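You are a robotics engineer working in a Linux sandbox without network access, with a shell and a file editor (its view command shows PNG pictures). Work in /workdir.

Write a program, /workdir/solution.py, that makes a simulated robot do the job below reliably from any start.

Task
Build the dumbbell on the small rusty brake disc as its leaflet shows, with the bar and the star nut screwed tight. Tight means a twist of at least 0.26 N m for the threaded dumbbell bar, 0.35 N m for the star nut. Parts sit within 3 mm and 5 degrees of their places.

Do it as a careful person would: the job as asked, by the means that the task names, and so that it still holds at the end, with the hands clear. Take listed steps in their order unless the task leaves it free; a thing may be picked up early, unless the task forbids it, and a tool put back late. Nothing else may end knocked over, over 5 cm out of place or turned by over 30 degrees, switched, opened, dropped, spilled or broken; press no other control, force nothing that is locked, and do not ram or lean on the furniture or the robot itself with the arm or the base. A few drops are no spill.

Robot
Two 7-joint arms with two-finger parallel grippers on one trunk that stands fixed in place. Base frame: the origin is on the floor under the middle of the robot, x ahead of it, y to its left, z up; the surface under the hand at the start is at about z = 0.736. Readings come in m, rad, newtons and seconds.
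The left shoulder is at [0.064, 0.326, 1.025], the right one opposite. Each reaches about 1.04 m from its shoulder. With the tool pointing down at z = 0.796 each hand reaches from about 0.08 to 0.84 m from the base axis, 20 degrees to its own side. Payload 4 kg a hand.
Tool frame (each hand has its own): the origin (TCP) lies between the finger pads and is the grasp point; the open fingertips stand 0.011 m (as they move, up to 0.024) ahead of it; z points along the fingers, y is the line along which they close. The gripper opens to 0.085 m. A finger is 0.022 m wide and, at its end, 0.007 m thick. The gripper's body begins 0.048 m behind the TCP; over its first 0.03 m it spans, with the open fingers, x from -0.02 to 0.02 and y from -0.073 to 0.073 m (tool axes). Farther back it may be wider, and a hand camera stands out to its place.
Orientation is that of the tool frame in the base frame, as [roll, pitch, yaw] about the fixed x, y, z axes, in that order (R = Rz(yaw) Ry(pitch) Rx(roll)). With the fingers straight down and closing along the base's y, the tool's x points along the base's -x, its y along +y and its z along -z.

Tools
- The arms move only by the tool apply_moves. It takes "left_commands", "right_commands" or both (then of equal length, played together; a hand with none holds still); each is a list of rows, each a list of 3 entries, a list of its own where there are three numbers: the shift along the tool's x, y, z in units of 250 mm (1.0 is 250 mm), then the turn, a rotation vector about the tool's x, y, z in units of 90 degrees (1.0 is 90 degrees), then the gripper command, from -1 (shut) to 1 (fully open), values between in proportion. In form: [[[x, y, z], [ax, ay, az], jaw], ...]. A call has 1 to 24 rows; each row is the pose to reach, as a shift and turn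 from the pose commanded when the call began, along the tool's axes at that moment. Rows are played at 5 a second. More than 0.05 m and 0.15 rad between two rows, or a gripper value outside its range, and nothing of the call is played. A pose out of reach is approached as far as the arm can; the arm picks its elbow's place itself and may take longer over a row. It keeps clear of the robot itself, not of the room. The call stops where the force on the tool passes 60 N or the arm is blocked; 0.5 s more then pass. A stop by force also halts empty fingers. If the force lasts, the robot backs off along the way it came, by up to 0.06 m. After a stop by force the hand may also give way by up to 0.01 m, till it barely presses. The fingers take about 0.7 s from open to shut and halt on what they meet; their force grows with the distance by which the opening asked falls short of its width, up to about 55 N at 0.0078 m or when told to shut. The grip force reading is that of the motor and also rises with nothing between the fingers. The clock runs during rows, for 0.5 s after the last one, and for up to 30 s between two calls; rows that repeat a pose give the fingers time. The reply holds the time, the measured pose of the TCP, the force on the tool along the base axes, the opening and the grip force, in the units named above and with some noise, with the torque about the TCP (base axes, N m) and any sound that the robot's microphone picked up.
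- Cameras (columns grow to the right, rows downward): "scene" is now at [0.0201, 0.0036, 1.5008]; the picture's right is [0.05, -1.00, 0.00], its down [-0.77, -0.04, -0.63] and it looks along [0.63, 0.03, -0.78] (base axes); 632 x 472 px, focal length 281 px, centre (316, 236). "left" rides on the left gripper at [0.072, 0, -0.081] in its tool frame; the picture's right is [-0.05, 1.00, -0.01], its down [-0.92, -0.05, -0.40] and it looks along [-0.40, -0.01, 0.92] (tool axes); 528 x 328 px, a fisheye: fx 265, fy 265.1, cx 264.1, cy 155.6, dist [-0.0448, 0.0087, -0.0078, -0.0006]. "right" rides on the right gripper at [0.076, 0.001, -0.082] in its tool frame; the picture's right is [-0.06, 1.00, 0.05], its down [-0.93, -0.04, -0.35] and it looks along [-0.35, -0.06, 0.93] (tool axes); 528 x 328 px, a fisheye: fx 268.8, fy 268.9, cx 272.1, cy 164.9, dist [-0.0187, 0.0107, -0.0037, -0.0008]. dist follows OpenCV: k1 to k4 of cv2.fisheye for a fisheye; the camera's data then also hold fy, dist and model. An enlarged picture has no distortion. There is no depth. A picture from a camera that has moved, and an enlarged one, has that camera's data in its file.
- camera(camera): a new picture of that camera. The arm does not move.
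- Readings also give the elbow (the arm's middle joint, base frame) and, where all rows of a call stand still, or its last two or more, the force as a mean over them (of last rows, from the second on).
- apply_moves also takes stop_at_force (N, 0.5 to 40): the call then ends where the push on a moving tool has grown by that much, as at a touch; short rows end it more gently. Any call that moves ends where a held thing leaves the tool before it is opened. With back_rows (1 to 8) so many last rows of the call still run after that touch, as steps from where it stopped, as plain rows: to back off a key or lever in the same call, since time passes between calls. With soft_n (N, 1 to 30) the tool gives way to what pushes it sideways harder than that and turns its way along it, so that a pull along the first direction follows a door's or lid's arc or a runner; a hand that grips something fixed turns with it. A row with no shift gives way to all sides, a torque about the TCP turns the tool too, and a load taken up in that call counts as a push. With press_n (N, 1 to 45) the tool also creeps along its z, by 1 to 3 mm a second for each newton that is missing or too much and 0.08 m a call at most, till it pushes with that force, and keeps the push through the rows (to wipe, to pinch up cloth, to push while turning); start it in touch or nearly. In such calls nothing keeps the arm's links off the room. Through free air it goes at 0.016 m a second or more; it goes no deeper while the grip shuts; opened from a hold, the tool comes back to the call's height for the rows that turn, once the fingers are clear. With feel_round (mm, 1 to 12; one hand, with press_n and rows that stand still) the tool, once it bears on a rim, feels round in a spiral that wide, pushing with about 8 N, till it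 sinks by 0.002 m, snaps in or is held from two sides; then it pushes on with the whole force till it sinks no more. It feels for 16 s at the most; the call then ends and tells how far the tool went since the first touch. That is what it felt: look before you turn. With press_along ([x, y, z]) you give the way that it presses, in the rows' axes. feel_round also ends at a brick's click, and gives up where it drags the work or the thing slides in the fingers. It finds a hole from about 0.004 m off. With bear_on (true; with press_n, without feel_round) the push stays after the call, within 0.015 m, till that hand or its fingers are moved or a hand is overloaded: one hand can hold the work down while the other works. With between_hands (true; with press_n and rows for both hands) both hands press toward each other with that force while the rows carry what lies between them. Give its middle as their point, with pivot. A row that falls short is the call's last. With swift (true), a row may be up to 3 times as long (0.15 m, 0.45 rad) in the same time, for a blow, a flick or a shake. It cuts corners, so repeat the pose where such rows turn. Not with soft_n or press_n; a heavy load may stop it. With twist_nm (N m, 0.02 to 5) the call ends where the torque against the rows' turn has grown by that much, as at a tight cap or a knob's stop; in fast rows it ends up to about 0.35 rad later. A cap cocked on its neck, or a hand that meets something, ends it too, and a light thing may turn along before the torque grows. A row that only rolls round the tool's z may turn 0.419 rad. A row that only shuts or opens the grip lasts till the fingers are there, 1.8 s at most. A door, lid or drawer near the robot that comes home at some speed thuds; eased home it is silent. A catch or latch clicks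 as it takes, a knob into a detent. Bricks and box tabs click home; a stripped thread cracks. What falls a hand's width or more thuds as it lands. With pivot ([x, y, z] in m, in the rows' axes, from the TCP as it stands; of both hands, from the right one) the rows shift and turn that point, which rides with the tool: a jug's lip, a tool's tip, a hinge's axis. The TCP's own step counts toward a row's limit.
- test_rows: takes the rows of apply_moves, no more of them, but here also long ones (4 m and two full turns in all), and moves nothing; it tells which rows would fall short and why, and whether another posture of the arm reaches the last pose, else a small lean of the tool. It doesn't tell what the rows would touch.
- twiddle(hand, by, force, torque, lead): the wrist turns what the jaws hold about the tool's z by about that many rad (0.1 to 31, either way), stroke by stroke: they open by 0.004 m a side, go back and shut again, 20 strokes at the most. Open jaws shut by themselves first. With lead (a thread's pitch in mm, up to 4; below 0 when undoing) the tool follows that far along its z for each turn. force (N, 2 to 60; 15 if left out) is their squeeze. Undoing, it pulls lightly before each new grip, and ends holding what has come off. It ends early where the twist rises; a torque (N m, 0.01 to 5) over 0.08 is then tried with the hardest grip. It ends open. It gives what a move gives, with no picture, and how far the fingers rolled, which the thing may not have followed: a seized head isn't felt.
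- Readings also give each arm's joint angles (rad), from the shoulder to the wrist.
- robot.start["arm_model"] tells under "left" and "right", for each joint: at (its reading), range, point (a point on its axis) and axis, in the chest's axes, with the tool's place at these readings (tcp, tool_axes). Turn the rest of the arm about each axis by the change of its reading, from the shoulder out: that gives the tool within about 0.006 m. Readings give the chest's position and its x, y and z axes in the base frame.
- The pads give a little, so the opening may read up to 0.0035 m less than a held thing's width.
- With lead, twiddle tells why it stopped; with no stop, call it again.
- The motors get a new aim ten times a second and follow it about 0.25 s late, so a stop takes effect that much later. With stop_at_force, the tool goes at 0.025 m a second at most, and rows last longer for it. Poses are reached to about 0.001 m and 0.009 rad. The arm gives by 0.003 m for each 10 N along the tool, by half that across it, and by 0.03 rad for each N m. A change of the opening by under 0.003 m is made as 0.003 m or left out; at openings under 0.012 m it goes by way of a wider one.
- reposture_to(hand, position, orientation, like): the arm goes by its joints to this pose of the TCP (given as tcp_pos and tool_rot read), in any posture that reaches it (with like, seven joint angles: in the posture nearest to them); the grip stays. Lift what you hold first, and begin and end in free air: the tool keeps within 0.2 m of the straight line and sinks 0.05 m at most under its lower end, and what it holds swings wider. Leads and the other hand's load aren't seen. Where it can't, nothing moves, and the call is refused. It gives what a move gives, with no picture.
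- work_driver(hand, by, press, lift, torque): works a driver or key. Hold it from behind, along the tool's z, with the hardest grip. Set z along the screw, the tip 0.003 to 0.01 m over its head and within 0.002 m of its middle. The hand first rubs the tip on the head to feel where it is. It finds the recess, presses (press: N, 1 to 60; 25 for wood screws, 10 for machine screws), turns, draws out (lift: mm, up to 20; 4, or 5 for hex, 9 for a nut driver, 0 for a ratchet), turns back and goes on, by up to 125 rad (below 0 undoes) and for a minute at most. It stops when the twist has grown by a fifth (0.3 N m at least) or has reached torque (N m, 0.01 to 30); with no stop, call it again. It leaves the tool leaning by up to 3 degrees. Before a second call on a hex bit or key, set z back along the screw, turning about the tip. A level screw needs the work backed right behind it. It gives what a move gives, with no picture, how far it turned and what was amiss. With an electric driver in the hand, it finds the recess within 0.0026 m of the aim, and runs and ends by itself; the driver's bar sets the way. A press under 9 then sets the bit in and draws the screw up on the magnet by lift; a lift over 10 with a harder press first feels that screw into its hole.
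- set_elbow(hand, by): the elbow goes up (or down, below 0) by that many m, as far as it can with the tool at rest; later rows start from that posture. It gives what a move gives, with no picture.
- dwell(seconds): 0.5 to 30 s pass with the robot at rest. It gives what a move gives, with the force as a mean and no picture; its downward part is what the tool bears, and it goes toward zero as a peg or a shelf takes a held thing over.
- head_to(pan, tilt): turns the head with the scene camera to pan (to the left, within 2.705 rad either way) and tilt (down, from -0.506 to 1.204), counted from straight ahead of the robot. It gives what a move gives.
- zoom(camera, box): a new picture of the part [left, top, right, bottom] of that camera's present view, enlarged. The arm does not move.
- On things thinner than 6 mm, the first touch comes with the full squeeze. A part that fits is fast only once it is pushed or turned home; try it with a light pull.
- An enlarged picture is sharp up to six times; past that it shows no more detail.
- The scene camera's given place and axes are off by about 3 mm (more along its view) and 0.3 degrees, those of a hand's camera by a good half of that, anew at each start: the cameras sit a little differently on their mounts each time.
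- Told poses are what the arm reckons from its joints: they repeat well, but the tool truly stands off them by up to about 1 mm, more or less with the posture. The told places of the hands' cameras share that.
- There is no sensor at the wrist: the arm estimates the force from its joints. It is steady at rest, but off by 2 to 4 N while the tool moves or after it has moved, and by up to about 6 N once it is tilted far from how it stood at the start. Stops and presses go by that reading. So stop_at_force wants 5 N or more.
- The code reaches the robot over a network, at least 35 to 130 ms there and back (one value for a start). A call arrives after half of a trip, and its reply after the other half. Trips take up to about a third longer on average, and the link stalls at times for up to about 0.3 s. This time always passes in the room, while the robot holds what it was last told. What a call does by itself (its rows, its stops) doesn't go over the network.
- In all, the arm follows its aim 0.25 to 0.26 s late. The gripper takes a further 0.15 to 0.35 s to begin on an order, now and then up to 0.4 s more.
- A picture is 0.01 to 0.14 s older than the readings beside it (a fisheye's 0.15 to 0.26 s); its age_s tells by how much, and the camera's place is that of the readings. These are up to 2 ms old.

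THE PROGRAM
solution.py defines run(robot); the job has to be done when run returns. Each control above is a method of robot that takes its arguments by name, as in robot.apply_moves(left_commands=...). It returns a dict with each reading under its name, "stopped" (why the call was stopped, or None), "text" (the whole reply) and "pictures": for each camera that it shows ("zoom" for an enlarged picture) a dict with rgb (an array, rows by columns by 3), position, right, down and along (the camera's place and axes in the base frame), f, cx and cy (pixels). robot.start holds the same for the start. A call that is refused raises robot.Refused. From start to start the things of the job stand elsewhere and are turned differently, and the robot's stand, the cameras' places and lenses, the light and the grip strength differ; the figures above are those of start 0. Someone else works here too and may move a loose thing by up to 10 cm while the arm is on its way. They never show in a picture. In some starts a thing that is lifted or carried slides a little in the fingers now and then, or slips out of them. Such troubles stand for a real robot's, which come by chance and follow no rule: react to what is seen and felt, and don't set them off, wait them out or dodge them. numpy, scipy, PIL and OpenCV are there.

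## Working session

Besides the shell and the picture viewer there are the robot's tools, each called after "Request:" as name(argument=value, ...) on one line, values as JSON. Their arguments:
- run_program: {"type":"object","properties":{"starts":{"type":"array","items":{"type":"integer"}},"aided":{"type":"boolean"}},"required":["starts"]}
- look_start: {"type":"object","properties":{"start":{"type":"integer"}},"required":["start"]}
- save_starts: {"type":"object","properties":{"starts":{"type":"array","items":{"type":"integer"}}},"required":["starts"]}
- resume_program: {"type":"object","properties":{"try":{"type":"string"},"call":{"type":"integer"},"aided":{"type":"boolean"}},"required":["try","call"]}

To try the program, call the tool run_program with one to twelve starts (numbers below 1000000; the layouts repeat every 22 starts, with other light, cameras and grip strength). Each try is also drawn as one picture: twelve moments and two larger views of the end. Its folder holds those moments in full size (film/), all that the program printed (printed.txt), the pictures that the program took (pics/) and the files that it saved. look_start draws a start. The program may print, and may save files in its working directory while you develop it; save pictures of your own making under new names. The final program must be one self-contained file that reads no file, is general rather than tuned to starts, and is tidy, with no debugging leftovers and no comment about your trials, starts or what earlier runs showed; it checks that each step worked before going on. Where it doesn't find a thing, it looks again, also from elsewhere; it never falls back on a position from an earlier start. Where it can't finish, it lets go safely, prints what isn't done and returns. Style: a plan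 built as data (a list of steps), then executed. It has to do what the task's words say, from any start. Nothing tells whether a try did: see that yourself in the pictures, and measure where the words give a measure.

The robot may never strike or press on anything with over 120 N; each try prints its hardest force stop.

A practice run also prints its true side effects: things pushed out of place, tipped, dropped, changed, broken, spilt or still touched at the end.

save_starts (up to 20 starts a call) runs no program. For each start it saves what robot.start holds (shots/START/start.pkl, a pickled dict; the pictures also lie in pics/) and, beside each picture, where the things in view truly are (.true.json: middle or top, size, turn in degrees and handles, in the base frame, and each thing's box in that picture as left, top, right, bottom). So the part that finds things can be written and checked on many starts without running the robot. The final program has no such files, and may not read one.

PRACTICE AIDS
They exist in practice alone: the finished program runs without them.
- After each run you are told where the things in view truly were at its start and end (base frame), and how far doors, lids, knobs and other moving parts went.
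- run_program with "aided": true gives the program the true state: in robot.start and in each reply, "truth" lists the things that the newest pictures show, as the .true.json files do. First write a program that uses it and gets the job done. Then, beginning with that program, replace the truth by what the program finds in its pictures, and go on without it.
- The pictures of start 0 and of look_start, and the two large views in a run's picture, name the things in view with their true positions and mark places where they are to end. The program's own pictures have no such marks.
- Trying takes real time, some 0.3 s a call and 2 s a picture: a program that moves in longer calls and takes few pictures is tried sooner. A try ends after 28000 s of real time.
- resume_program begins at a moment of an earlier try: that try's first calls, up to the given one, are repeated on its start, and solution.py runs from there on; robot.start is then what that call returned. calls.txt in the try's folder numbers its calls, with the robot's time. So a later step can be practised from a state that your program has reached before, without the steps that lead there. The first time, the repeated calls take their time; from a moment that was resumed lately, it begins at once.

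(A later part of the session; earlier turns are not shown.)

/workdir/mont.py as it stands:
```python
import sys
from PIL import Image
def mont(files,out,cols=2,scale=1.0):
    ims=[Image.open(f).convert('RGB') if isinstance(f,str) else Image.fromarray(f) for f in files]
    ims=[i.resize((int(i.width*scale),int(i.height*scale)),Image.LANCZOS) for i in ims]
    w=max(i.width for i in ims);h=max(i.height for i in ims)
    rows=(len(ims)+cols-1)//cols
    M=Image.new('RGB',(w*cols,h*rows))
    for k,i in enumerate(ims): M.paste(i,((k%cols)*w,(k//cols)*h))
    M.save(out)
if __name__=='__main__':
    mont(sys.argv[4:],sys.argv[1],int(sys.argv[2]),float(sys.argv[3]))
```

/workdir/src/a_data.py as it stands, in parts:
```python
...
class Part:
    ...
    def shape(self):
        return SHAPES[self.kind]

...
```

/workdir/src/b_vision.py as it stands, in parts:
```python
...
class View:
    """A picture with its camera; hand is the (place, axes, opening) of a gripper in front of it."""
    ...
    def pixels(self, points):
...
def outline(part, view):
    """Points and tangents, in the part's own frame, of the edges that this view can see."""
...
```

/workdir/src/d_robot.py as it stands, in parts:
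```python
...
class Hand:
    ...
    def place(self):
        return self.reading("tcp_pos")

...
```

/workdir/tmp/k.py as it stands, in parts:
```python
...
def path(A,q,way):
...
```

```bash
cd /workdir && cat src/e_build.py dev/hook.py
```

```text
class Builder:
    """Carries out the steps of the plan and checks each of them."""

    def __init__(self, robot):
        self.robot = robot
        readings = dict(robot.start)
        self.hands = {name: Hand(robot, name, readings) for name in SIDE}
        self.head = View(robot.start["pictures"]["scene"])
        self.head_error = np.zeros(3)
        self.base = None       # the rusty disc
        self.stack = []        # kind and height of each part on it
        self.loose = []
        self.clutter = None
        self.lobes = 0.0       # heading of a lobe of the star nut on the bar

    def built(self):
        return [self.base] + [Part(kind, self.base.at(z), self.base.unit) for kind, z in self.stack]

    def planner(self):
        arms = {name: hand.arm for name, hand in self.hands.items()}
        return Planner(arms, self.built(), self.loose, self.clutter)

    # Looking

    def overview(self):
        """The bench as the head sees it, from two enlarged halves."""
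        corners = self.head.pixels(lattice([0.27, 0.97], [-0.56, 0.56], [BENCH_GUESS]).reshape(-1, 3))
        top = self.head.pixels(np.array([0.82, 0.1, BENCH_GUESS + 0.3]))
        low, high = np.minimum(corners.min(0), top), corners.max(0)
        half = (high - low) / (3.9, 2)
        halves = [enlarge(self.robot, "scene", self.head, centre, half) for centre in (low + half, high - half)]
        return View(stitch(halves), self.head_error)

    def head_look(self, point, radius):
        half = radius / self.head.pixel_size(point)
        picture = enlarge(self.robot, "scene", self.head, self.head.pixels(point), (1.33 * half, half))
        return View(picture, self.head_error)

    def views_from_above(self):
        """Views of the bench from each hand's camera, high over it."""
        for x in (0.58, 0.42):
            for hand in self.hands.values():
                hand.rest("upright")
                rest = hand.pose
                hand.grip(0.085)
                hand.settle((np.array([x, 0.18 * SIDE[hand.name], rest[0][2] - 0.03]), tool(0, 0.35)))
                picture = self.robot.camera(camera=hand.name)["pictures"][hand.name]
                view = View(picture, hand.axes @ hand.camera_error, (*hand.pose, hand.opening))
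                hand.travel([rest])
                yield view

    def spot(self, view):
        """Updates where the loose parts lie; those that this view cannot show keep their places."""
        bench = Bench(view, self.base.foot[2], self.base.unit)
        waiting = [step["part"] for step in PLAN if step["do"] == "fit"][len(self.stack):]
        found = []
        for kind in (k for k in SHAPES if k in waiting):
            known = self.built() + found
            hidden = view.covered(known, 20)
            seen = [p for p in bench.find(kind, waiting.count(kind), known) if p.match > 0.2]
            kept = [p for p in self.loose if p.kind == kind
                    and all(np.linalg.norm(p.foot - s.foot) > 0.02 for s in seen)
                    and (view.hand or View.sample([hidden], view.pixels(p.foot[None]))[0][0])]
            for part in seen:
                if kind == "star nut":
                    part.turn = rotation(lobe_heading(view, part) * UP)
            found += sorted(seen + kept, key=lambda p: -p.match)[:waiting.count(kind)]
        blocks = [Part("block", p.at(-BAR_FOOT_IN_BLOCK), p.unit) for p in found if p.kind == "bar"]
        self.loose = found + (blocks or [p for p in self.loose if p.kind == "block"])
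        return bench

    def survey(self, needed=None):
        """Sees where everything lies now; looks from elsewhere for a needed part that is not seen."""
        view = self.overview()
        base = fit(view, self.base, 0.012)
        if base.match < 0.35:
            base = next(iter(Bench(view, self.base.foot[2], self.base.unit).find("rusty disc", 1, [])), None)
            if base is None:
                raise Trouble("the rusty disc is not to be seen")
        self.base = base
        self.clutter = self.spot(view).clutter(self.built() + self.loose)
        views = self.views_from_above()
        while needed and not any(p.kind == needed for p in self.loose):
            view = next(views, None)
            if view is None:
                raise Trouble(f"the {needed} is not to be seen")
            self.spot(view)

    def sight(self, hand, part, reach, depth=0.0, least=0.3):
        """Measures a part closely with a hand's camera."""
        radius, height = part.shape.circles[0]
        radius = max(radius, min(part.shape.radius, 45)) + 25 * (part.kind in ("bar", "grip"))
        for _ in range(2):
            view = hand.look(part.at(height), radius * part.unit + reach)
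            seen = fit(view, part, reach, depth)
            if seen.match > least:
                if part.kind == "star nut":
                    seen.turn = rotation(lobe_heading(view, seen) * UP)
                return seen
        raise Trouble(f"the {part.kind} is not where it was expected")

    def sight_axis(self, hand):
        """Where this hand has to go to be over the dumbbell's axis, at the bench's height."""
        if not self.stack:
            return self.sight(hand, self.base, 0.012).foot
        kind, height = self.stack[-1]
        if kind not in ("grey disc", "washer", "star nut"):
            kind, height = "bar tip", self.stack[0][1]
        return self.sight(hand, Part(kind, self.base.at(height), self.base.unit), 0.007).at(-height)

    # Finding the rusty disc

    def find(self, step):
        """Measures the rusty disc, and by it the kit's size, the bench's height and the head's error."""
        for hand in self.hands.values():
            if hand.posture is None:
                place = hand.arm.rests["upright"][0][0]
                hand.travel([raised(hand.pose, place[2] - hand.place[2]), (place, hand.axes)])
                hand.calibrate()
                hand.rest("upright")
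        disc = find_rusty_disc(self.overview())
        disc = disc or next(filter(None, map(find_rusty_disc, self.views_from_above())), None)
        if disc is None:
            raise Trouble("the rusty disc is not to be seen")
        hand = self.hands["left" if disc.foot[1] > 0 else "right"]
        rest, views = hand.pose, []
        for aside in (0.1, -0.08):
            hand.settle((disc.foot + [-0.09, aside * SIDE[hand.name], 0.37], tool(0, 0.25)))
            views.append(hand.look(disc.foot, 0.12))
        hand.travel([rest])
        first, second = (fit(view, disc, 0.024, 0.024) for view in views)
        rays = np.c_[first.at(30) - views[0].eye, views[1].eye - second.at(30)]
        gain = np.linalg.lstsq(rays, views[1].eye - views[0].eye, rcond=None)[0][0]
        unit = first.unit * gain
        disc = fit_size(views, replace(first, unit=unit, foot=views[0].eye + gain * rays[:, 0] - 30 * unit * UP))
        if disc.match < 0.35:
            raise Trouble("the rusty disc could not be measured")
        self.head_error += disc.foot - fit(self.head_look(disc.foot, 0.13), disc, 0.024).foot
        self.base = disc

    # Putting a part on

    def fit(self, step):
        kind, height = step["part"], step["rests_at"]
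        self.survey(kind)
        job = self.planner().job(kind, height)
        hand = self.hands[job.hand]
        hand.rest(job.posture)
        hand.grip(0.085)
        mark = fit(self.head_look(self.base.foot, 0.13), self.base, 0.012)
        way_out = job.leave[-1:]
        try:
            hand.travel(job.enter)
            way_out = job.enter[:1] + way_out
            axis = self.sight_axis(hand)
            hand.grip(job.opening)
            hand.travel(job.fetch)
            way_back = way_out = job.fetch[::-1] + way_out
            part, grasp = self.pick_up(hand, job)
            try:
                hand.travel(job.carry, step=0.03)
                now = fit(self.head_look(self.base.foot, 0.13), mark, 0.012)
                if now.match < 0.2 or np.linalg.norm(now.foot - mark.foot) > 0.002:
                    raise Trouble("the rusty disc has been moved")
                part = self.lower(hand, part, grasp, axis, height)
            except Trouble:
                self.put_back(hand, job, grasp)
                way_out = way_back
                raise
            way_out = job.leave
            hand.grip(job.opening)
            self.stack.append((kind, height))
            self.lobes = heading_of(part.turn[:, 0])
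        finally:
            self.withdraw(hand, way_out)

    @staticmethod
    def holds(hand, part):
        return abs(hand.opening - 2 * part.shape.held_by[0] * part.unit + 0.001) < 0.004

    @staticmethod
    def withdraw(hand, way):
        """Rises straight up to the way's height and follows it."""
        hand.travel([raised(hand.pose, max(way[0][0][2] - hand.place[2], 0))] + way)

    def pick_up(self, hand, job):
        """Looks at the part from just above and grips it; gives the part and the tool's pose."""
        try:
            part = self.sight(hand, job.part, 0.011)
        except Trouble:
            self.loose.remove(job.part)
            raise
        heading = job.heading
        if part.kind == "star nut":
            heading += wrap(heading_of(part.turn[:, 1]) - heading, LOBE)
        grasp = grasp_pose(part, heading, job.tilt)
        hand.travel([raised(grasp, 0.033)])
        if hand.feel(grasp):
            raise Trouble(f"the fingers met something beside the {part.kind}")
        hand.settle(grasp)
        hand.grip(0)
        if not self.holds(hand, part):
            hand.grip(job.opening)
            raise Trouble(f"the fingers did not close on the {part.kind}")
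        across = hand.axes[:, 1]
        return replace(part, foot=part.foot - across * (across @ (part.foot - hand.place))), hand.pose

    def put_back(self, hand, job, grasp):
        """Returns the way that the part was carried and, if it is still held, sets it down."""
        way = trace(job.carry)
        nearest = int(np.argmin([np.linalg.norm((p - hand.place) * (1, 1, 0.2)) for p, _ in way]))
        self.withdraw(hand, way[nearest::-1])
        if hand.opening > 0.01:
            hand.settle(raised(grasp, 0.025))
            hand.feel(raised(grasp, -0.001))
        hand.grip(job.opening)

    @staticmethod
    def carried(part, then, now):
        """A held part after the tool went from one pose to another."""
        turn = now[1] @ then[1].T
        return replace(part, foot=now[0] + turn @ (part.foot - then[0]), turn=turn @ part.turn)

    def in_hand(self, hand, part):
        """Measures how the held part lies in the fingers now."""
        if not self.holds(hand, part):
            raise Trouble(f"the {part.kind} slipped out of the fingers")
        if part.kind == "bar":
            return part
        view = hand.look(part.at(part.shape.circles[0][1]), 0.045)
        level = fit(view, part, 0.009, 0.012)
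        leaning = fit(view, level, 0.004, 0.006, lean=hand.axes[:, 1])
        best = leaning if leaning.match > level.match + 0.04 else level
        return best if best.match > 0.3 else part

    def lower(self, hand, part, grasp, axis, height):
        """Lines the held part up with the axis and lowers it until it rests at its height."""
        mouth = (HUB_TOP if part.kind == "bar" else 267) * part.unit
        seat = height * part.unit
        for aside in np.vstack([np.zeros((2, 3)), ring(0.0018, 0, 5), ring(0.0035, 0, 7)]):
            part, grasp = self.in_hand(hand, self.carried(part, grasp, hand.pose)), hand.pose
            upright = rotation(np.cross(part.turn[:, 2], UP))
            lowest = axis + aside + upright @ (grasp[0] - part.foot), upright @ grasp[1]
            hand.settle(raised(lowest, mouth + 0.008))
            hand.feel(raised(lowest, seat - 0.005))
            reached = self.carried(part, grasp, hand.pose)
            if reached.foot[2] - axis[2] < seat + 0.003:
                return reached
            hand.travel([raised(hand.pose, lowest[0][2] + mouth + 0.015 - hand.place[2])], step=0.015)
        raise Trouble(f"the {part.kind} does not go on")

    # Screwing

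    def screw(self, step):
        """One hand steadies the rusty disc while the other screws the part down."""
        self.survey()
        planner = self.planner()
        for turning, steadying in (("left", "right"), ("right", "left")):
            way = planner.steadying(steadying)
            if way:
                break
        else:
            raise Trouble("no hand can steady the rusty disc")
        hand, helper = self.hands[turning], self.hands[steadying]
        hand.rest("upright")
        helper.rest("slanted")
        rest = hand.pose
        out = heading_of(self.base.foot - hand.arm.points[1])
        axes = tool(out, 0)
        lookout = self.base.at(280) + 0.04 * UP - 0.06 * axes[:, 0], axes
        helper.grip(0)
        hand.grip(0.085)
        try:
            helper.travel(way[1:])
            helper.play(helper.rows_to([helper.pose] * 8), press_n=22, bear_on=True,
                        press_along=(-UP @ helper.axes).tolist())
            if helper.reading("ft_force")[2] < 10:
                raise Trouble("the steadying hand did not meet the rusty disc")
            hand.travel([lookout])
            index = [kind for kind, _ in self.stack].index(step["part"])
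            part = Part(step["part"], self.sight_axis(hand) + self.stack[index][1] * self.base.unit * UP,
                        self.base.unit)
            turns = (self.stack[index][1] - step["rests_at"]) / THREAD_PITCH
            self.wind(hand, part, out, turns * 2 * np.pi, step["torque"])
            self.stack[index] = step["part"], step["rests_at"]
        finally:
            hand.grip(0.085)
            self.withdraw(hand, [lookout, rest])
            self.withdraw(helper, way[::-1])

    def wind(self, hand, part, out, expected, torque):
        """Turns the part clockwise, stroke by stroke, until it holds well over the asked torque."""
        nut = part.kind == "star nut"
        width = 2 * part.shape.held_by[0] * part.unit
        heading = out + 2.0
        if nut:
            heading += wrap(self.lobes + np.pi / 2 - heading, LOBE)
        place = part.at(4 if nut else 212) + fingertip(width) * UP
        hand.grip(width + 0.016)
        hand.settle((np.append(place[:2], hand.place[2]), tool(heading, 0)))
        if hand.feel((place, tool(heading, 0))):
            raise Trouble(f"the fingers met something beside the {part.kind}")
        hand.settle((place, tool(heading, 0)))
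        lead = THREAD_PITCH * part.unit / (2 * np.pi)
        turned = 0.0
        while turned < expected + 3 * np.pi:
            hand.grip(0)
            if not self.holds(hand, part):
                raise Trouble(f"the fingers did not close on the {part.kind}")
            idle, stroke, tight = hand.twist(), 0.0, False
            while stroke < 4 * LOBE - 0.05 and not tight:
                ahead, left = expected - 2.0 - turned - stroke, 4 * LOBE - stroke
                if ahead > 0.3:
                    angle, step, limit = min(left, ahead), 0.25, 0.5
                else:
                    angle, step, limit = min(left, 1.9), 0.08, 0.3
                went, stopped = hand.roll(angle, step, sink=angle * lead, twist_nm=limit)
                stroke += went
                if stopped or hand.twist() - idle > 0.2:
                    went, tight = self.tighten(hand, idle, torque)
                    stroke += went
            turned += stroke
            hand.grip(width + 0.016)
            if tight:
                return
            hand.roll(-4 * LOBE, 0.4)
        raise Trouble(f"the {part.kind} turns without getting tight")

    @staticmethod
    def tighten(hand, idle, torque):
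        """Turns on in small steps, feeling the twist at rest; gives the angle and whether it is tight."""
        angle, twists = 0.0, []
        for _ in range(14):
            angle += hand.roll(0.04, 0.04, wait=2)[0]
            twists.append(hand.twist() - idle)
            if twists[-1] > torque + 0.33 or (len(twists) > 2 and max(twists[-3:]) < 0.18):
                break
        return angle, max(twists) > torque + 0.2


def run(robot):
    builder = Builder(robot)
    for number, step in enumerate(PLAN):
        for _ in range(4):
            try:
                getattr(builder, step["do"])(step)
                break
            except (Trouble, robot.Refused) as trouble:
                print(f"{step['do']} {step['part']}: {trouble}")
        else:
            print("Not done:", ", ".join(f"{s['do']} {s['part']}" for s in PLAN[number:]))
            return
    print("The dumbbell is built, with the bar and the star nut tight.")


# ---- development hooks
import pickle, traceback, time
_LOG=open('log.txt','w'); _FITS=[]; _ST={'n':0,'truth':[],'t':0}; _VIEWS=[]
_NAME={'rusty disc':'rusty','grey disc':'grey','bar':'threaded','bar tip':'threaded','grip':'dumbbell grip','sprocket':'timing','guard':'hand g','washer':'thick brass','star nut':'star','block':'bar block'}
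def _log(*a): print(_ST['n'],*a,file=_LOG,flush=True)
def _mm(v): return np.round(np.array(v)*1e3,1).tolist()
def _err(p):
    c=[(np.r_[t['centre'][:2],t['foot_top_z'][0]],t) for t in _ST['truth'] if t['name'].startswith(_NAME[p.kind])]
    if not c: return ''
    f,t=min(c,key=lambda x:np.linalg.norm(x[0]-p.foot)); return f"err {_mm(p.foot-f)} tilt {t['tilt']} yaw {t['yaw']}"
class _Spy:
    def __init__(s,r): s.r=r; s.start=r.start; s.Refused=r.Refused
    def __getattr__(s,n):
        def f(**k):
            _ST['n']+=1; o=getattr(s.r,n)(**k)
            if o.get('truth'): _ST['truth']=o['truth']
            if n=='apply_moves':
                h='left' if 'left_commands' in k else 'right'
                ex=[l for l in o['text'].split('\n') if not l.startswith(('time_s','left','right','chest','head','stopped'))]
                _log('  mv',h[0],o['time_s'],len(k[h+'_commands']),{a:b for a,b in k.items() if 'comm' not in a and 'along' not in a} or '',o[h+'_tcp_pos'],o[h+'_tool_rot'][2],'F',o[h+'_ft_force'],'Mz',o[h+'_moment'][2],'w',o[h+'_gripper_width'],'q',np.round(o[h+'_joint angles'],1).tolist(),(o['stopped'] or '')[:90],ex or '')
            return o
        return f
_fit=fit
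def fit(view,part,reach,depth=0.0,lean=None):
    r=_fit(view,part,reach,depth,lean)
    who=traceback.extract_stack(limit=2)[0].name
    if view.hand or who in('fit','survey') or reach>0.02:
        _log('FIT',who,'hand' if view.hand else 'head',r.kind,'m %.2f'%r.match,'moved',_mm(r.foot-part.foot),'lean %.1f'%np.degrees(np.arccos(min(1,r.turn[2,2]))),_err(r))
        if view.hand: _FITS.append(dict(n=_ST['n'],who=who,pic=view.picture,eye=view.eye,hand=view.hand,part=vars(part).copy(),res=vars(r).copy(),args=(reach,depth,lean),truth=_ST['truth']))
    return r
def _wrap(cls,name,after):
    old=getattr(cls,name)
    def new(*a,**k):
        t=time.process_time(); r=old(*a,**k); after(r,time.process_time()-t,*a); return r
    setattr(cls,name,new)
def _spot(r,t,b,view):
    _log('SPOT %.1fs'%t,[(p.kind,_mm(p.foot[:2]),round(float(p.match),2),_err(p)[4:].split(' tilt')[0]) for p in b.loose]); _VIEWS.append(dict(n=_ST['n'],pic=view.picture,eye=view.eye,hand=view.hand,base=vars(b.base).copy(),stack=list(b.stack),loose=[vars(p).copy() for p in b.loose],truth=_ST['truth']))
_wrap(Builder,'spot',_spot)
_wrap(Builder,'find',lambda r,t,b,s:_log('BASE',_mm(b.base.foot),'unit %.4f'%(b.base.unit*1e3),b.base.match,_err(b.base),'head',_mm(b.head_error),'cams',[_mm(h.camera_error) for h in b.hands.values()]))
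_wrap(Planner,'job',lambda j,t,*a:_log('JOB %.1fs'%t,j.part.kind,j.hand,_mm(j.part.foot),'heading %.2f'%j.heading,j.tilt,'open',_mm(j.opening)))
_wrap(Builder,'lower',lambda r,t,b,h,p,g,axis,height:_log('LOWERED',r.kind,_mm(r.foot-axis-UP*height*r.unit),_err(r)))
_run=run
def run(robot):
    try: _run(_Spy(robot))
    finally: pickle.dump(dict(fits=_FITS,views=_VIEWS),open('data.pkl','wb'))
```

```bash
cd /workdir && cat src/*.py dev/hook.py > solution.py && python -c "import ast;ast.parse(open('solution.py').read())" && nproc
```

```text
2
```

Request:
run_program(starts=[0,1], aided=true)

```text
start 0: the program ran to its end; ended at 189 s after 89 calls; force stops 0; side effects: none; picture: runs/014_start0/film.png
truly, at the start (base frame, m): rusty dumbbell disc middle [0.542, 0.055, 0.752], turned -78.0 degrees; timing sprocket middle [0.454, -0.088, 0.748], turned -90.0 degrees; hand guard middle [0.608, -0.125, 0.742], turned -83.0 degrees; dumbbell grip middle [0.743, 0.052, 0.791], turned -135.0 degrees; hand guard middle [0.455, -0.279, 0.742], turned -58.0 degrees; timing sprocket middle [0.425, -0.199, 0.748], turned -64.0 degrees; grey dumbbell disc middle [0.48, 0.278, 0.762], turned -119.0 degrees; thick brass washer middle [0.705, -0.238, 0.741], turned -68.0 degrees; threaded dumbbell bar middle [0.706, 0.247, 0.891], turned 31.0 degrees; star nut middle [0.735, 0.349, 0.746], turned -105.0 degrees; white spacer middle [0.455, 0.492, 0.74], turned -69.0 degrees; bar block middle [0.706, 0.247, 0.752], turned -85.0 degrees; white spacer middle [0.442, 0.57, 0.74], turned -110.0 degrees; black pulley wheel middle [0.6, 0.563, 0.744], turned -42.0 degrees; long steel sleeve middle [0.661, 0.544, 0.754], turned -83.0 degrees
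truly, at the end (base frame, m): rusty dumbbell disc middle [0.543, 0.053, 0.752], turned -78.0 degrees; timing sprocket middle [0.454, -0.088, 0.748], turned -90.0 degrees; hand guard middle [0.608, -0.125, 0.742], turned -83.0 degrees; dumbbell grip middle [0.743, 0.052, 0.791], turned -135.0 degrees; hand guard middle [0.455, -0.279, 0.742], turned -58.0 degrees; timing sprocket middle [0.425, -0.199, 0.748], turned -64.0 degrees; grey dumbbell disc middle [0.48, 0.278, 0.762], turned -119.0 degrees; thick brass washer middle [0.705, -0.238, 0.741], turned -68.0 degrees; threaded dumbbell bar middle [0.543, 0.053, 0.885], turned 4.0 degrees; star nut middle [0.735, 0.349, 0.746], turned -105.0 degrees; white spacer middle [0.455, 0.492, 0.74], turned -69.0 degrees; black heat shield middle [0.637, -0.548, 0.756], turned -85.0 degrees; white gas diffuser middle [0.686, -0.544, 0.759], turned -85.0 degrees; white spacer middle [0.442, 0.57, 0.74], turned -110.0 degrees
screw bar: the right hand did not get there (it fell short)
screw bar: the right hand did not get there (it fell short)
screw bar: the bar tip is not where it was expected
screw bar: the right hand did not get there (it fell short)
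Not done: screw bar, fit sprocket, fit guard, fit grip, fit guard, fit sprocket, fit grey disc, fit washer, fit star nut, screw star nut

start 1: the program ran to its end; ended at 185 s after 111 calls; force stops 0; side effects: none; picture: runs/014_start1/film.png
truly, at the start (base frame, m): rusty dumbbell disc middle [0.568, 0.025, 0.756], turned -92.0 degrees; timing sprocket middle [0.4, -0.057, 0.753], turned -143.0 degrees; hand guard middle [0.713, -0.19, 0.748], turned -93.0 degrees; dumbbell grip middle [0.609, -0.109, 0.791], turned -116.0 degrees; hand guard middle [0.621, -0.262, 0.748], turned -75.0 degrees; timing sprocket middle [0.488, -0.235, 0.753], turned -104.0 degrees; grey dumbbell disc middle [0.534, 0.241, 0.766], turned -96.0 degrees; thick brass washer middle [0.511, -0.332, 0.747], turned -57.0 degrees; threaded dumbbell bar middle [0.722, 0.135, 0.879], turned -159.0 degrees; star nut middle [0.753, 0.275, 0.752], turned -91.0 degrees; bar block middle [0.722, 0.135, 0.756], turned -122.0 degrees; white spacer middle [0.504, 0.449, 0.747], turned -81.0 degrees; black pulley wheel middle [0.589, 0.48, 0.752], turned -107.0 degrees; long steel sleeve middle [0.687, 0.465, 0.761], turned -120.0 degrees; white spacer middle [0.543, 0.545, 0.747], turned -61.0 degrees
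truly, at the end (base frame, m): rusty dumbbell disc middle [0.568, 0.025, 0.756], turned -92.0 degrees; timing sprocket middle [0.4, -0.057, 0.753], turned -143.0 degrees; hand guard middle [0.713, -0.19, 0.748], turned -93.0 degrees; dumbbell grip middle [0.609, -0.109, 0.791], turned -116.0 degrees; hand guard middle [0.621, -0.262, 0.748], turned -75.0 degrees; timing sprocket middle [0.488, -0.235, 0.753], turned -104.0 degrees; grey dumbbell disc middle [0.534, 0.241, 0.766], turned -96.0 degrees; thick brass washer middle [0.511, -0.332, 0.747], turned -57.0 degrees; threaded dumbbell bar middle [0.724, 0.134, 0.879], turned -159.0 degrees; star nut middle [0.753, 0.275, 0.752], turned -91.0 degrees; white spacer middle [0.504, 0.449, 0.747], turned -81.0 degrees; black pulley wheel middle [0.589, 0.48, 0.752], turned -107.0 degrees; long steel sleeve middle [0.687, 0.465, 0.761], turned -120.0 degrees; white spacer middle [0.543, 0.545, 0.747], turned -61.0 degrees
fit bar: the rusty disc has been moved
fit bar: the rusty disc has been moved
fit bar: the rusty disc has been moved
fit bar: the rusty disc has been moved
Not done: fit bar, screw bar, fit sprocket, fit guard, fit grip, fit guard, fit sprocket, fit grey disc, fit washer, fit star nut, screw star nut
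```

```bash
cd /workdir && cut -c1-260 runs/014_start0/log.txt | head -75
```

```text
1   mv l 1.9 6  [0.4198, 0.3899, 1.1502] 3.138 F [-1.2, -0.9, -0.1] Mz 0.01 w 0.0851 q [2.0, -0.7, 1.2, 1.4, 0.7, 1.9, 2.5]  
4   mv r 12.0 8  [0.4193, -0.3897, 1.1501] -3.141 F [-0.2, -2.3, 1.1] Mz 0.06 w 0.0851 q [-1.1, 0.3, -1.2, 1.4, 0.3, 1.7, 3.0]  
9   mv l 24.9 7  [0.4532, 0.1537, 1.1107] 0.002 F [-1.4, 0.7, 0.4] Mz -0.24 w 0.0851 q [-0.0, 0.2, -0.6, 1.5, 0.2, 1.3, -0.6]  
10   mv l 26.5 1  [0.4522, 0.1515, 1.1097] 0.0 F [-0.9, 1.1, -0.3] Mz -0.13 w 0.0851 q [-0.0, 0.2, -0.6, 1.5, 0.2, 1.3, -0.6]  
11   mv l 27.2 1  [0.4519, 0.1529, 1.1095] -0.002 F [-1.6, 1.3, -0.3] Mz -0.14 w 0.0851 q [-0.0, 0.2, -0.6, 1.5, 0.3, 1.3, -0.7]  
13   mv l 28.9 5  [0.4531, -0.0276, 1.1102] -0.001 F [-0.8, 0.2, 0.0] Mz -0.24 w 0.0851 q [0.5, 0.5, -0.7, 1.2, 0.5, 1.5, -1.1]  
14   mv l 29.8 1  [0.4521, -0.0264, 1.1106] 0.004 F [-1.3, 0.7, 0.0] Mz -0.03 w 0.0851 q [0.5, 0.5, -0.7, 1.2, 0.5, 1.5, -1.1]  
15   mv l 30.6 1  [0.4522, -0.0273, 1.1101] 0.004 F [-1.6, 1.1, 0.1] Mz -0.04 w 0.0851 q [0.5, 0.5, -0.7, 1.2, 0.5, 1.5, -1.1]  
17   mv l 33.5 11  [0.4206, 0.3902, 1.1518] -0.009 F [-1.2, 0.8, 1.1] Mz -0.1 w 0.0851 q [-0.6, 0.2, -0.5, 1.4, 0.1, 1.6, 0.1]  
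17 FIT <genexpr> hand rusty disc m 0.66 moved [0.3, 1.8, -5.9] lean 0.0 err [0.6, -0.4, -1.9] tilt 0 yaw -78.0
17 FIT <genexpr> hand rusty disc m 0.64 moved [-0.5, -0.0, -1.0] lean 0.0 err [-0.2, -2.2, 3.0] tilt 0 yaw -78.0
18 FIT find head rusty disc m 0.59 moved [6.2, -0.5, 0.0] lean 0.0 err [7.3, -2.0, -7.7] tilt 0 yaw -78.0
18 BASE [543.1, 53.5, 728.3] unit 1.0526 0.6301665028616155 err [1.1, -1.5, -7.7] tilt 0 yaw -78.0 head [-6.2, 0.5, 0.0] cams [[0.5, 1.3, -1.7], [-0.4, 0.1, -2.0]]
20 FIT survey head rusty disc m 0.64 moved [0.8, 0.6, 0.0] lean 0.0 err [1.9, -0.9, -7.7] tilt 0 yaw -78.0
20 SPOT 0.8s [('grey disc', [480.6, 281.8], 0.49, '[0.6, 3.8, -7.7]'), ('bar', [711.3, 248.2], 0.43, '[5.3, 1.2, -7.8]'), ('grip', [728.0, 48.4], 0.26, '[-15.0, -3.6, -7.7]'), ('sprocket', [453.1, -91.5], 0.49, '[-0.9, -3.5, -7.7]'), ('sprocket', [424.1, -204.
20 JOB 0.1s bar left [711.3, 248.2, 746.2] heading -0.70 1.2 open 39.1
22   mv l 45.9 2  [0.53, 0.3896, 1.1505] -0.803 F [-1.4, 1.3, 1.0] Mz -0.01 w 0.0851 q [-0.7, 0.2, 0.1, 1.7, 2.1, -1.3, -1.3]  
23 FIT fit head rusty disc m 0.59 moved [-0.9, -0.5, 0.0] lean 0.0 err [1.0, -1.4, -7.7] tilt 0 yaw -78.0
24   mv l 49.0 12  [0.5047, 0.1424, 0.8859] -1.157 F [-1.3, 1.7, -0.2] Mz -0.02 w 0.0851 q [-0.4, 0.8, -0.2, 2.2, 1.5, -1.1, -0.1]  
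25 FIT sight hand rusty disc m 0.67 moved [-0.3, -3.0, 0.0] lean 0.0 err [1.6, -3.9, -7.7] tilt 0 yaw -78.0
26   mv l 50.8 2  [0.5045, 0.1421, 0.8856] -1.155 F [-1.2, 1.5, 0.2] Mz -0.05 w 0.0391 q [-0.4, 0.8, -0.2, 2.2, 1.5, -1.1, -0.1]  
27   mv l 54.6 16  [0.7071, 0.2519, 0.8946] -0.691 F [-0.9, 2.3, 1.8] Mz -0.15 w 0.0391 q [-0.3, 0.9, -0.1, 1.9, 1.1, -0.9, -0.3]  
28 FIT sight hand bar m 0.47 moved [-3.8, -2.6, 0.0] lean 0.0 err [1.5, -1.3, -7.8] tilt 0 yaw 31.0
29   mv l 55.5 1  [0.7027, 0.2491, 0.8872] -0.707 F [-0.4, 0.7, -0.2] Mz -0.08 w 0.0391 q [-0.3, 0.9, -0.1, 1.9, 1.1, -0.9, -0.3]  
30   mv l 57.4 1 {'stop_at_force': 10} [0.7031, 0.2495, 0.8549] -0.691 F [-0.2, 2.1, 0.8] Mz -0.31 w 0.0391 q [-0.3, 1.0, -0.1, 1.9, 1.1, -1.0, -0.2]  
31   mv l 58.2 1  [0.7035, 0.2494, 0.8543] -0.71 F [-0.1, 2.5, 1.0] Mz -0.41 w 0.0391 q [-0.3, 1.0, -0.1, 1.9, 1.1, -1.0, -0.2]  
32   mv l 60.0 2  [0.7033, 0.2494, 0.8544] -0.71 F [-1.2, 1.8, 0.3] Mz -0.33 w 0.0205 q [-0.3, 1.0, -0.1, 1.9, 1.1, -1.0, -0.2]  
33   mv l 62.9 12  [0.5419, 0.059, 0.8861] -1.168 F [-1.7, 0.8, -6.5] Mz 0.13 w 0.0205 q [-0.2, 0.9, -0.2, 2.1, 1.2, -1.0, -0.1]  
34 FIT fit head rusty disc m 0.43 moved [0.3, 0.6, 0.0] lean 0.0 err [1.3, -0.9, -7.7] tilt 0 yaw -78.0
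35   mv l 63.9 1  [0.5412, 0.0559, 0.865] -1.173 F [-1.7, 0.6, -6.6] Mz 0.05 w 0.0205 q [-0.1, 0.9, -0.2, 2.1, 1.2, -1.0, -0.1]  
36   mv l 64.6 1  [0.541, 0.056, 0.8641] -1.182 F [-2.5, -0.1, -7.3] Mz 0.23 w 0.0205 q [-0.1, 0.9, -0.2, 2.1, 1.2, -1.0, -0.1]  
37   mv l 66.0 1 {'stop_at_force': 10} [0.5414, 0.0564, 0.8482] -1.166 F [-3.1, 3.4, 1.7] Mz 0.09 w 0.0205 q [-0.1, 1.0, -0.2, 2.1, 1.2, -1.0, 0.0]  
37 LOWERED bar [0.7, -0.5, -0.4] err [1.3, -2.4, -7.9] tilt 0 yaw 5.0
38   mv l 68.2 2  [0.5414, 0.0564, 0.8483] -1.166 F [-1.9, 0.2, -0.1] Mz 0.19 w 0.0389 q [-0.1, 1.0, -0.2, 2.1, 1.2, -1.0, 0.0]  
39   mv l 72.8 16  [0.5313, 0.3881, 1.1479] -0.807 F [-1.5, 0.7, 1.0] Mz -0.06 w 0.0389 q [-0.6, 0.2, 0.1, 1.7, 2.1, -1.3, -1.3]  
41 FIT survey head rusty disc m 0.60 moved [0.8, -1.6, 0.0] lean 0.0 err [1.8, -0.5, -7.7] tilt 0 yaw -78.0
41 SPOT 0.8s [('grey disc', [480.4, 281.5], 0.48, '[0.4, 3.5, -7.7]'), ('grip', [747.1, 48.7], 0.26, '[4.1, -3.3, -7.7]'), ('sprocket', [453.0, -91.2], 0.48, '[-1.0, -3.2, -7.7]'), ('sprocket', [423.9, -204.8], 0.43, '[-1.1, -5.8, -7.7]'), ('guard', [454.0, -2
44   mv r 96.0 2  [0.53, -0.39, 1.1498] 0.797 F [-1.4, -1.2, -1.7] Mz 0.15 w 0.0 q [-0.7, 0.2, -0.0, 1.7, 2.1, -1.3, -1.3]  
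45   mv l 97.8 2  [0.4202, 0.3897, 1.1502] -0.003 F [0.8, 1.4, 0.6] Mz -0.14 w 0.0849 q [-0.5, 0.1, -0.4, 1.4, 0.1, 1.6, 0.1]  
46   mv r 102.0 18  [0.5218, -0.0319, 0.792] 1.333 F [1.0, -1.1, -0.9] Mz 0.19 w 0.0 q [-0.2, 1.0, -0.5, 2.0, 1.4, -0.6, -0.1]  
47   mv r 104.2 8 {'press_n': 22, 'bear_on': True} [0.5216, -0.0325, 0.7894] 1.341 F [-3.8, -7.1, 22.2] Mz 0.23 w 0.0 q [-0.2, 1.0, -0.5, 2.0, 1.4, -0.6, -0.1]  
48   mv l 107.3 9  [0.4943, 0.0834, 1.0638] -0.515 F [-1.3, 0.0, -0.2] Mz -0.1 w 0.0849 q [0.2, 0.5, -0.6, 1.2, 0.3, 1.5, -0.2]  
49 FIT sight hand bar tip m 0.23 moved [-3.0, 0.4, 0.0] lean 0.0 err [-1.3, -0.1, -7.6] tilt 0 yaw 5.0
50 FIT sight hand bar tip m 0.23 moved [-3.2, 0.2, 0.0] lean 0.0 err [-1.4, -0.2, -7.6] tilt 0 yaw 5.0
51   mv l 109.3 2  [0.4937, 0.0832, 1.0627] -0.515 F [-0.7, -0.1, 0.5] Mz -0.08 w 0.0849 q [0.2, 0.5, -0.6, 1.2, 0.3, 1.5, -0.2]  
52   mv l 112.1 11  [0.4194, 0.3893, 1.1519] -0.007 F [-0.4, 0.8, -0.3] Mz 0.03 w 0.0849 q [-0.5, 0.1, -0.4, 1.4, 0.1, 1.6, 0.1]  
53   mv r 117.5 20  [0.5328, -0.384, 1.1452] 0.799 F [-0.1, 0.8, 0.0] Mz 0.04 w 0.0 q [-0.7, 0.2, -0.0, 1.7, 2.1, -1.3, -1.3]  
55 FIT survey head rusty disc m 0.60 moved [0.0, 0.1, 0.0] lean 0.0 err [1.8, -0.3, -7.7] tilt 0 yaw -77.0
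55 SPOT 0.8s [('grey disc', [480.8, 281.6], 0.48, '[0.8, 3.6, -7.7]'), ('grip', [748.9, 48.8], 0.38, '[5.9, -3.2, -7.7]'), ('sprocket', [424.0, -204.6], 0.46, '[-1.0, -5.6, -7.7]'), ('sprocket', [453.0, -91.6], 0.44, '[-1.0, -3.6, -7.7]'), ('guard', [454.5, -2
56   mv r 120.3 2  [0.5331, -0.3852, 1.1453] 0.799 F [-0.7, -0.4, 0.4] Mz 0.13 w 0.0 q [-0.7, 0.2, -0.0, 1.7, 2.1, -1.3, -1.3]  
57   mv l 121.3 2  [0.4197, 0.3886, 1.1515] 0.0 F [-0.1, 0.5, 0.2] Mz -0.2 w 0.0849 q [-0.5, 0.1, -0.4, 1.4, 0.1, 1.6, 0.1]  
58   mv r 126.2 18  [0.5231, -0.0332, 0.7908] 1.325 F [-1.6, -2.4, 0.5] Mz -0.04 w 0.0 q [-0.2, 1.0, -0.5, 2.0, 1.4, -0.6, -0.1]  
59   mv r 128.4 8 {'press_n': 22, 'bear_on': True} [0.5232, -0.0334, 0.7895] 1.332 F [-4.4, -7.1, 21.2] Mz 0.14 w 0.0 q [-0.2, 1.0, -0.5, 2.0, 1.4, -0.6, -0.1]  
60   mv l 131.5 9  [0.4923, 0.0836, 1.0623] -0.518 F [-1.0, 0.0, 0.6] Mz -0.13 w 0.0849 q [0.2, 0.5, -0.6, 1.2, 0.3, 1.5, -0.2]  
61 FIT sight hand bar tip m 0.23 moved [-2.9, 0.1, 0.0] lean 0.0 err [-1.1, -0.2, -7.6] tilt 0 yaw 5.0
62 FIT sight hand bar tip m 0.24 moved [-3.1, 0.1, 0.0] lean 0.0 err [-1.3, -0.2, -7.6] tilt 0 yaw 5.0
63   mv l 133.6 2  [0.4916, 0.0823, 1.0627] -0.518 F [-1.2, -0.3, 0.1] Mz -0.11 w 0.0849 q [0.2, 0.5, -0.6, 1.2, 0.3, 1.5, -0.2]  
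64   mv l 137.1 11  [0.4211, 0.3884, 1.1504] 0.0 F [-1.5, -0.3, 1.0] Mz -0.15 w 0.0849 q [-0.5, 0.1, -0.4, 1.4, 0.1, 1.6, 0.1]  
65   mv r 142.5 20  [0.5318, -0.3828, 1.1444] 0.803 F [-0.5, -1.1, -0.9] Mz 0.09 w 0.0 q [-0.7, 0.2, -0.0, 1.7, 2.1, -1.3, -1.3]  
67 FIT survey head rusty disc m 0.60 moved [0.0, 0.1, 0.0] lean 0.0 err [1.8, -0.3, -7.7] tilt 0 yaw -77.0
67 SPOT 0.8s [('grey disc', [480.5, 281.8], 0.49, '[0.5, 3.8, -7.7]'), ('grip', [748.7, 48.8], 0.38, '[5.7, -3.2, -7.7]'), ('sprocket', [424.1, -204.5], 0.47, '[-0.9, -5.5, -7.7]'), ('sprocket', [453.1, -91.7], 0.44, '[-0.9, -3.7, -7.7]'), ('guard', [454.3, -2
68   mv r 145.2 2  [0.5318, -0.3842, 1.1444] 0.803 F [-0.2, -0.9, -1.0] Mz 0.22 w 0.0 q [-0.7, 0.2, -0.0, 1.7, 2.1, -1.3, -1.3]  
69   mv l 147.0 2  [0.4205, 0.3898, 1.1507] 0.0 F [-1.6, -0.8, -0.2] Mz -0.18 w 0.0849 q [-0.5, 0.1, -0.4, 1.4, 0.1, 1.6, 0.1]  
70   mv r 151.2 18  [0.5245, -0.0339, 0.7898] 1.337 F [-1.9, -0.7, 0.8] Mz 0.01 w 0.0 q [-0.2, 1.0, -0.5, 2.0, 1.4, -0.6, -0.1]  
71   mv r 153.3 8 {'press_n': 22, 'bear_on': True} [0.5244, -0.0342, 0.7896] 1.345 F [-4.9, -4.3, 22.7] Mz 0.09 w 0.0 q [-0.2, 1.0, -0.5, 2.0, 1.4, -0.6, -0.1]  
72   mv l 156.5 9  [0.4934, 0.0833, 1.062] -0.513 F [-0.4, 0.7, 0.3] Mz 0.01 w 0.0849 q [0.2, 0.5, -0.6, 1.2, 0.3, 1.5, -0.2]  
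73 FIT sight hand bar tip m 0.23 moved [-2.9, 0.4, 0.0] lean 0.0 err [-1.1, 0.1, -7.6] tilt 0 yaw 5.0
74 FIT sight hand bar tip m 0.23 moved [-3.0, 0.3, 0.0] lean 0.0 err [-1.1, -0.0, -7.6] tilt 0 yaw 5.0
75   mv l 158.5 2  [0.493, 0.0821, 1.0617] -0.513 F [0.1, 1.1, 0.5] Mz 0.03 w 0.0849 q [0.2, 0.5, -0.6, 1.2, 0.3, 1.5, -0.2]  
76   mv l 161.6 11  [0.4233, 0.3896, 1.1496] -0.005 F [-0.8, -1.2, -0.5] Mz -0.32 w 0.0849 q [-0.5, 0.2, -0.4, 1.4, 0.1, 1.6, 0.1]  
77   mv r 166.9 20  [0.5327, -0.3843, 1.1452] 0.794 F [-0.2, -0.5, -1.1] Mz 0.14 w 0.0 q [-0.7, 0.2, -0.0, 1.7, 2.1, -1.3, -1.3]  
79 FIT survey head rusty disc m 0.60 moved [0.1, -0.3, 0.0] lean 0.0 err [1.9, -0.6, -7.7] tilt 0 yaw -78.0
79 SPOT 0.8s [('grey disc', [480.4, 281.8], 0.48, '[0.4, 3.8, -7.7]'), ('grip', [748.9, 48.6], 0.37, '[5.9, -3.4, -7.7]'), ('sprocket', [424.0, -204.5], 0.47, '[-1.0, -5.5, -7.7]'), ('sprocket', [453.0, -91.9], 0.44, '[-1.0, -3.9, -7.7]'), ('guard', [454.4, -2
80   mv r 169.7 2  [0.5326, -0.3854, 1.1441] 0.794 F [0.0, -1.5, -2.7] Mz 0.33 w 0.0 q [-0.7, 0.2, -0.0, 1.7, 2.1, -1.3, -1.3]  
81   mv l 170.6 2  [0.4233, 0.3896, 1.1485] -0.007 F [-1.8, 0.6, -0.3] Mz -0.26 w 0.0849 q [-0.5, 0.2, -0.4, 1.4, 0.1, 1.6, 0.1]  
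```

```bash
cd /workdir && grep -v "  mv" runs/014_start1/log.txt | cut -c1-400 | head -30
```

```text
17 FIT <genexpr> hand rusty disc m 0.68 moved [-3.8, 4.5, 3.8] lean 0.0 err [-0.9, -0.0, 1.8] tilt 0 yaw -92.0
17 FIT <genexpr> hand rusty disc m 0.68 moved [-3.8, 1.7, 8.1] lean 0.0 err [-0.9, -2.9, 6.1] tilt 0 yaw -92.0
18 FIT find head rusty disc m 0.59 moved [1.7, -4.1, 0.0] lean 0.0 err [1.2, -5.8, -0.3] tilt 0 yaw -92.0
18 BASE [567.5, 23.3, 741.7] unit 0.9232 0.679177591862373 err [-0.5, -1.7, -0.3] tilt 0 yaw -92.0 head [-1.7, 4.1, 0.0] cams [[0.4, -1.2, -2.1], [-2.6, 0.1, 2.7]]
20 FIT survey head rusty disc m 0.63 moved [-0.0, 1.5, 0.0] lean 0.0 err [-0.5, -0.1, -0.3] tilt 0 yaw -92.0
20 SPOT 0.8s [('grey disc', [533.8, 239.4], 0.55, '[-0.2, -1.6, -0.3]'), ('bar', [720.5, 133.8], 0.49, '[-1.5, -1.2, -0.7]'), ('grip', [607.9, -110.3], 0.63, '[-1.1, -1.3, -0.3]'), ('sprocket', [486.7, -234.2], 0.49, '[-1.3, 0.8, -0.3]'), ('sprocket', [398.8, -57.1], 0.48, '[-1.2, -0.1, -0.3]'), ('guard', [620.3, -263.9], 0.51, '[-0.7, -1.9, -0.3]'), ('guard', [711.5, -191.8], 0.49, '[-1.5, -1.8, 
20 JOB 0.1s bar left [720.5, 133.8, 757.3] heading -0.87 1.2 open 36.5
23 FIT fit head rusty disc m 0.59 moved [-2.6, -1.0, 0.0] lean 0.0 err [-3.1, -1.1, -0.3] tilt 0 yaw -92.0
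25 FIT sight hand rusty disc m 0.63 moved [0.2, -0.3, 0.0] lean 0.0 err [-0.2, -0.4, -0.3] tilt 0 yaw -92.0
28 FIT sight hand bar m 0.68 moved [2.8, 0.3, 0.0] lean 0.0 err [1.2, -0.9, -0.7] tilt 0 yaw -159.0
36 FIT fit head rusty disc m 0.49 moved [2.6, -0.4, 0.0] lean 0.0 err [-0.4, -1.5, -0.3] tilt 0 yaw -92.0
46 FIT survey head rusty disc m 0.63 moved [-2.2, -0.4, 0.0] lean 0.0 err [-2.7, -0.6, -0.3] tilt 0 yaw -92.0
46 SPOT 0.9s [('grey disc', [533.9, 239.5], 0.56, '[-0.1, -1.5, -0.3]'), ('bar', [722.5, 132.9], 0.5, '[-0.5, -2.1, -0.7]'), ('grip', [609.4, -110.6], 0.68, '[0.4, -1.6, -0.3]'), ('sprocket', [487.0, -234.2], 0.49, '[-1.0, 0.8, -0.3]'), ('sprocket', [398.9, -57.1], 0.49, '[-1.1, -0.1, -0.3]'), ('guard', [620.5, -263.5], 0.52, '[-0.5, -1.5, -0.3]'), ('guard', [711.5, -191.7], 0.49, '[-1.5, -1.7, -0
46 JOB 0.1s bar left [722.5, 132.9, 757.3] heading -0.87 1.2 open 36.5
48 FIT fit head rusty disc m 0.59 moved [2.3, -0.3, 0.0] lean 0.0 err [-0.4, -0.9, -0.3] tilt 0 yaw -92.0
50 FIT sight hand rusty disc m 0.64 moved [2.5, -0.1, 0.0] lean 0.0 err [-0.2, -0.6, -0.3] tilt 0 yaw -92.0
53 FIT sight hand bar m 0.66 moved [0.3, 2.3, 0.0] lean 0.0 err [-0.2, 0.3, -0.7] tilt 0 yaw -159.0
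59 FIT fit head rusty disc m 0.47 moved [-2.6, -0.2, 0.0] lean 0.0 err [-3.0, -1.1, -0.3] tilt 0 yaw -92.0
68 FIT survey head rusty disc m 0.64 moved [2.2, 0.7, 0.0] lean 0.0 err [-0.5, 0.1, -0.3] tilt 0 yaw -92.0
68 SPOT 0.9s [('grey disc', [533.8, 239.6], 0.56, '[-0.2, -1.4, -0.3]'), ('bar', [720.9, 133.2], 0.49, '[-2.1, -1.8, -0.7]'), ('grip', [608.0, -110.1], 0.63, '[-1.0, -1.1, -0.3]'), ('sprocket', [486.6, -234.2], 0.49, '[-1.4, 0.8, -0.3]'), ('sprocket', [398.6, -57.1], 0.48, '[-1.4, -0.1, -0.3]'), ('guard', [620.2, -263.4], 0.51, '[-0.8, -1.4, -0.3]'), ('guard', [711.6, -191.5], 0.49, '[-1.4, -1.5, 
68 JOB 0.1s bar left [720.9, 133.2, 757.3] heading -0.87 1.2 open 36.5
70 FIT fit head rusty disc m 0.59 moved [-2.6, -1.3, 0.0] lean 0.0 err [-3.1, -1.2, -0.3] tilt 0 yaw -92.0
72 FIT sight hand rusty disc m 0.60 moved [-0.2, -0.1, 0.0] lean 0.0 err [-0.7, -0.0, -0.3] tilt 0 yaw -92.0
75 FIT sight hand bar m 0.67 moved [3.2, 0.9, 0.0] lean 0.0 err [1.1, -0.9, -0.7] tilt 0 yaw -159.0
81 FIT fit head rusty disc m 0.47 moved [2.6, -0.4, 0.0] lean 0.0 err [-0.5, -1.6, -0.3] tilt 0 yaw -92.0
89 FIT survey head rusty disc m 0.64 moved [0.0, 0.1, 0.0] lean 0.0 err [-0.5, 0.2, -0.3] tilt 0 yaw -92.0
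89 SPOT 1.0s [('grey disc', [533.8, 239.5], 0.56, '[-0.2, -1.5, -0.3]'), ('bar', [723.0, 133.4], 0.49, '[0.0, -1.6, -0.7]'), ('grip', [608.6, -110.4], 0.69, '[-0.4, -1.4, -0.3]'), ('sprocket', [486.6, -234.4], 0.49, '[-1.4, 0.6, -0.3]'), ('sprocket', [398.9, -57.0], 0.47, '[-1.1, -0.0, -0.3]'), ('guard', [620.2, -263.4], 0.51, '[-0.8, -1.4, -0.3]'), ('guard', [711.5, -191.6], 0.49, '[-1.5, -1.6, -
89 JOB 0.1s bar left [723.0, 133.4, 757.3] heading -0.87 1.2 open 36.5
91 FIT fit head rusty disc m 0.58 moved [-2.6, -1.5, 0.0] lean 0.0 err [-3.1, -1.4, -0.3] tilt 0 yaw -92.0
93 FIT sight hand rusty disc m 0.63 moved [1.1, -0.1, 0.0] lean 0.0 err [0.6, 0.1, -0.3] tilt 0 yaw -92.0
```

```bash
cd /workdir && cat > tmp/ld.py <<'E'
import pickle,glob,sys,os
sys.path.insert(0,'/workdir')
exec(''.join(open(f).read() for f in sorted(glob.glob('/workdir/src/*.py'))))
from mont import mont
def load(run): return pickle.load(open(f'/workdir/runs/{run}/data.pkl','rb'))
def vw(f): return View(f['pic'],f['eye']-np.array(f['pic']['position']),f['hand'])
NAME={'rusty disc':'rusty','grey disc':'grey','bar':'threaded','bar tip':'threaded','grip':'dumbbell grip','sprocket':'timing','guard':'hand g','washer':'thick brass','star nut':'star','block':'bar block'}
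def tr(truth,kind,near=None):
    c=[(np.r_[t['centre'][:2],t['foot_top_z'][0]],t) for t in truth if t['name'].startswith(NAME[kind])]
    if not c: return None,None
    return min(c,key=lambda x:0 if near is None else np.linalg.norm(x[0]-near))
def draw(view,parts,k=1,col=(0,255,0)):
    im=cv2.resize(view.picture['rgb'],None,fx=k,fy=k,interpolation=cv2.INTER_CUBIC)[...,::-1].copy()
    for p in parts:
        if not p.shape.circles: continue
        pts,_=outline(p,view)
        for u in view.pixels(p.place(pts)): cv2.circle(im,tuple(((u+.5)*k-.5).round().astype(int).tolist()),1,col,-1)
    return im
def grid(ims,cols,out,size=400):
    ims=[cv2.resize(i,(size,int(size*i.shape[0]/i.shape[1])),interpolation=cv2.INTER_AREA) for i in ims]
    h=max(i.shape[0] for i in ims); ims=[np.pad(i,((0,h-i.shape[0]),(0,0),(0,0))) for i in ims]
    while len(ims)%cols: ims.append(np.zeros_like(ims[0]))
    cv2.imwrite(out,np.vstack([np.hstack(ims[i:i+cols]) for i in range(0,len(ims),cols)]))
def mm(v): return np.round(np.array(v)*1e3,1).tolist()
E
cat > tmp/a.py <<'E'
exec(open('tmp/ld.py').read())
ims=[]
for run,idx in (('014_start0',[0,2,3,4]),('014_start1',[0,2])):
    d=load(run)
    for i in idx:
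        f=d['fits'][i]; ims.append(draw(vw(f),[Part(**f['res'])]))
    print([t for t in d['fits'][0]['truth'] if t['name'].startswith('rusty')], f['pic'].keys(), f['pic']['age_s'])
grid(ims,3,'tmp/a.png',528)
E
python tmp/a.py
```

```text
[{'name': 'rusty dumbbell disc', 'centre': [0.542, 0.055, 0.752], 'size': [0.178, 0.178, 0.031], 'yaw': -78.0, 'tilt': 0, 'foot_top_z': [0.736, 0.767]}] dict_keys(['position', 'right', 'down', 'along', 'f', 'cx', 'cy', 'age_s', 'rgb']) 0.178
[{'name': 'rusty dumbbell disc', 'centre': [0.568, 0.025, 0.756], 'size': [0.157, 0.157, 0.028], 'yaw': -92.0, 'tilt': 0, 'foot_top_z': [0.742, 0.77]}] dict_keys(['position', 'right', 'down', 'along', 'f', 'cx', 'cy', 'age_s', 'rgb']) 0.217
```

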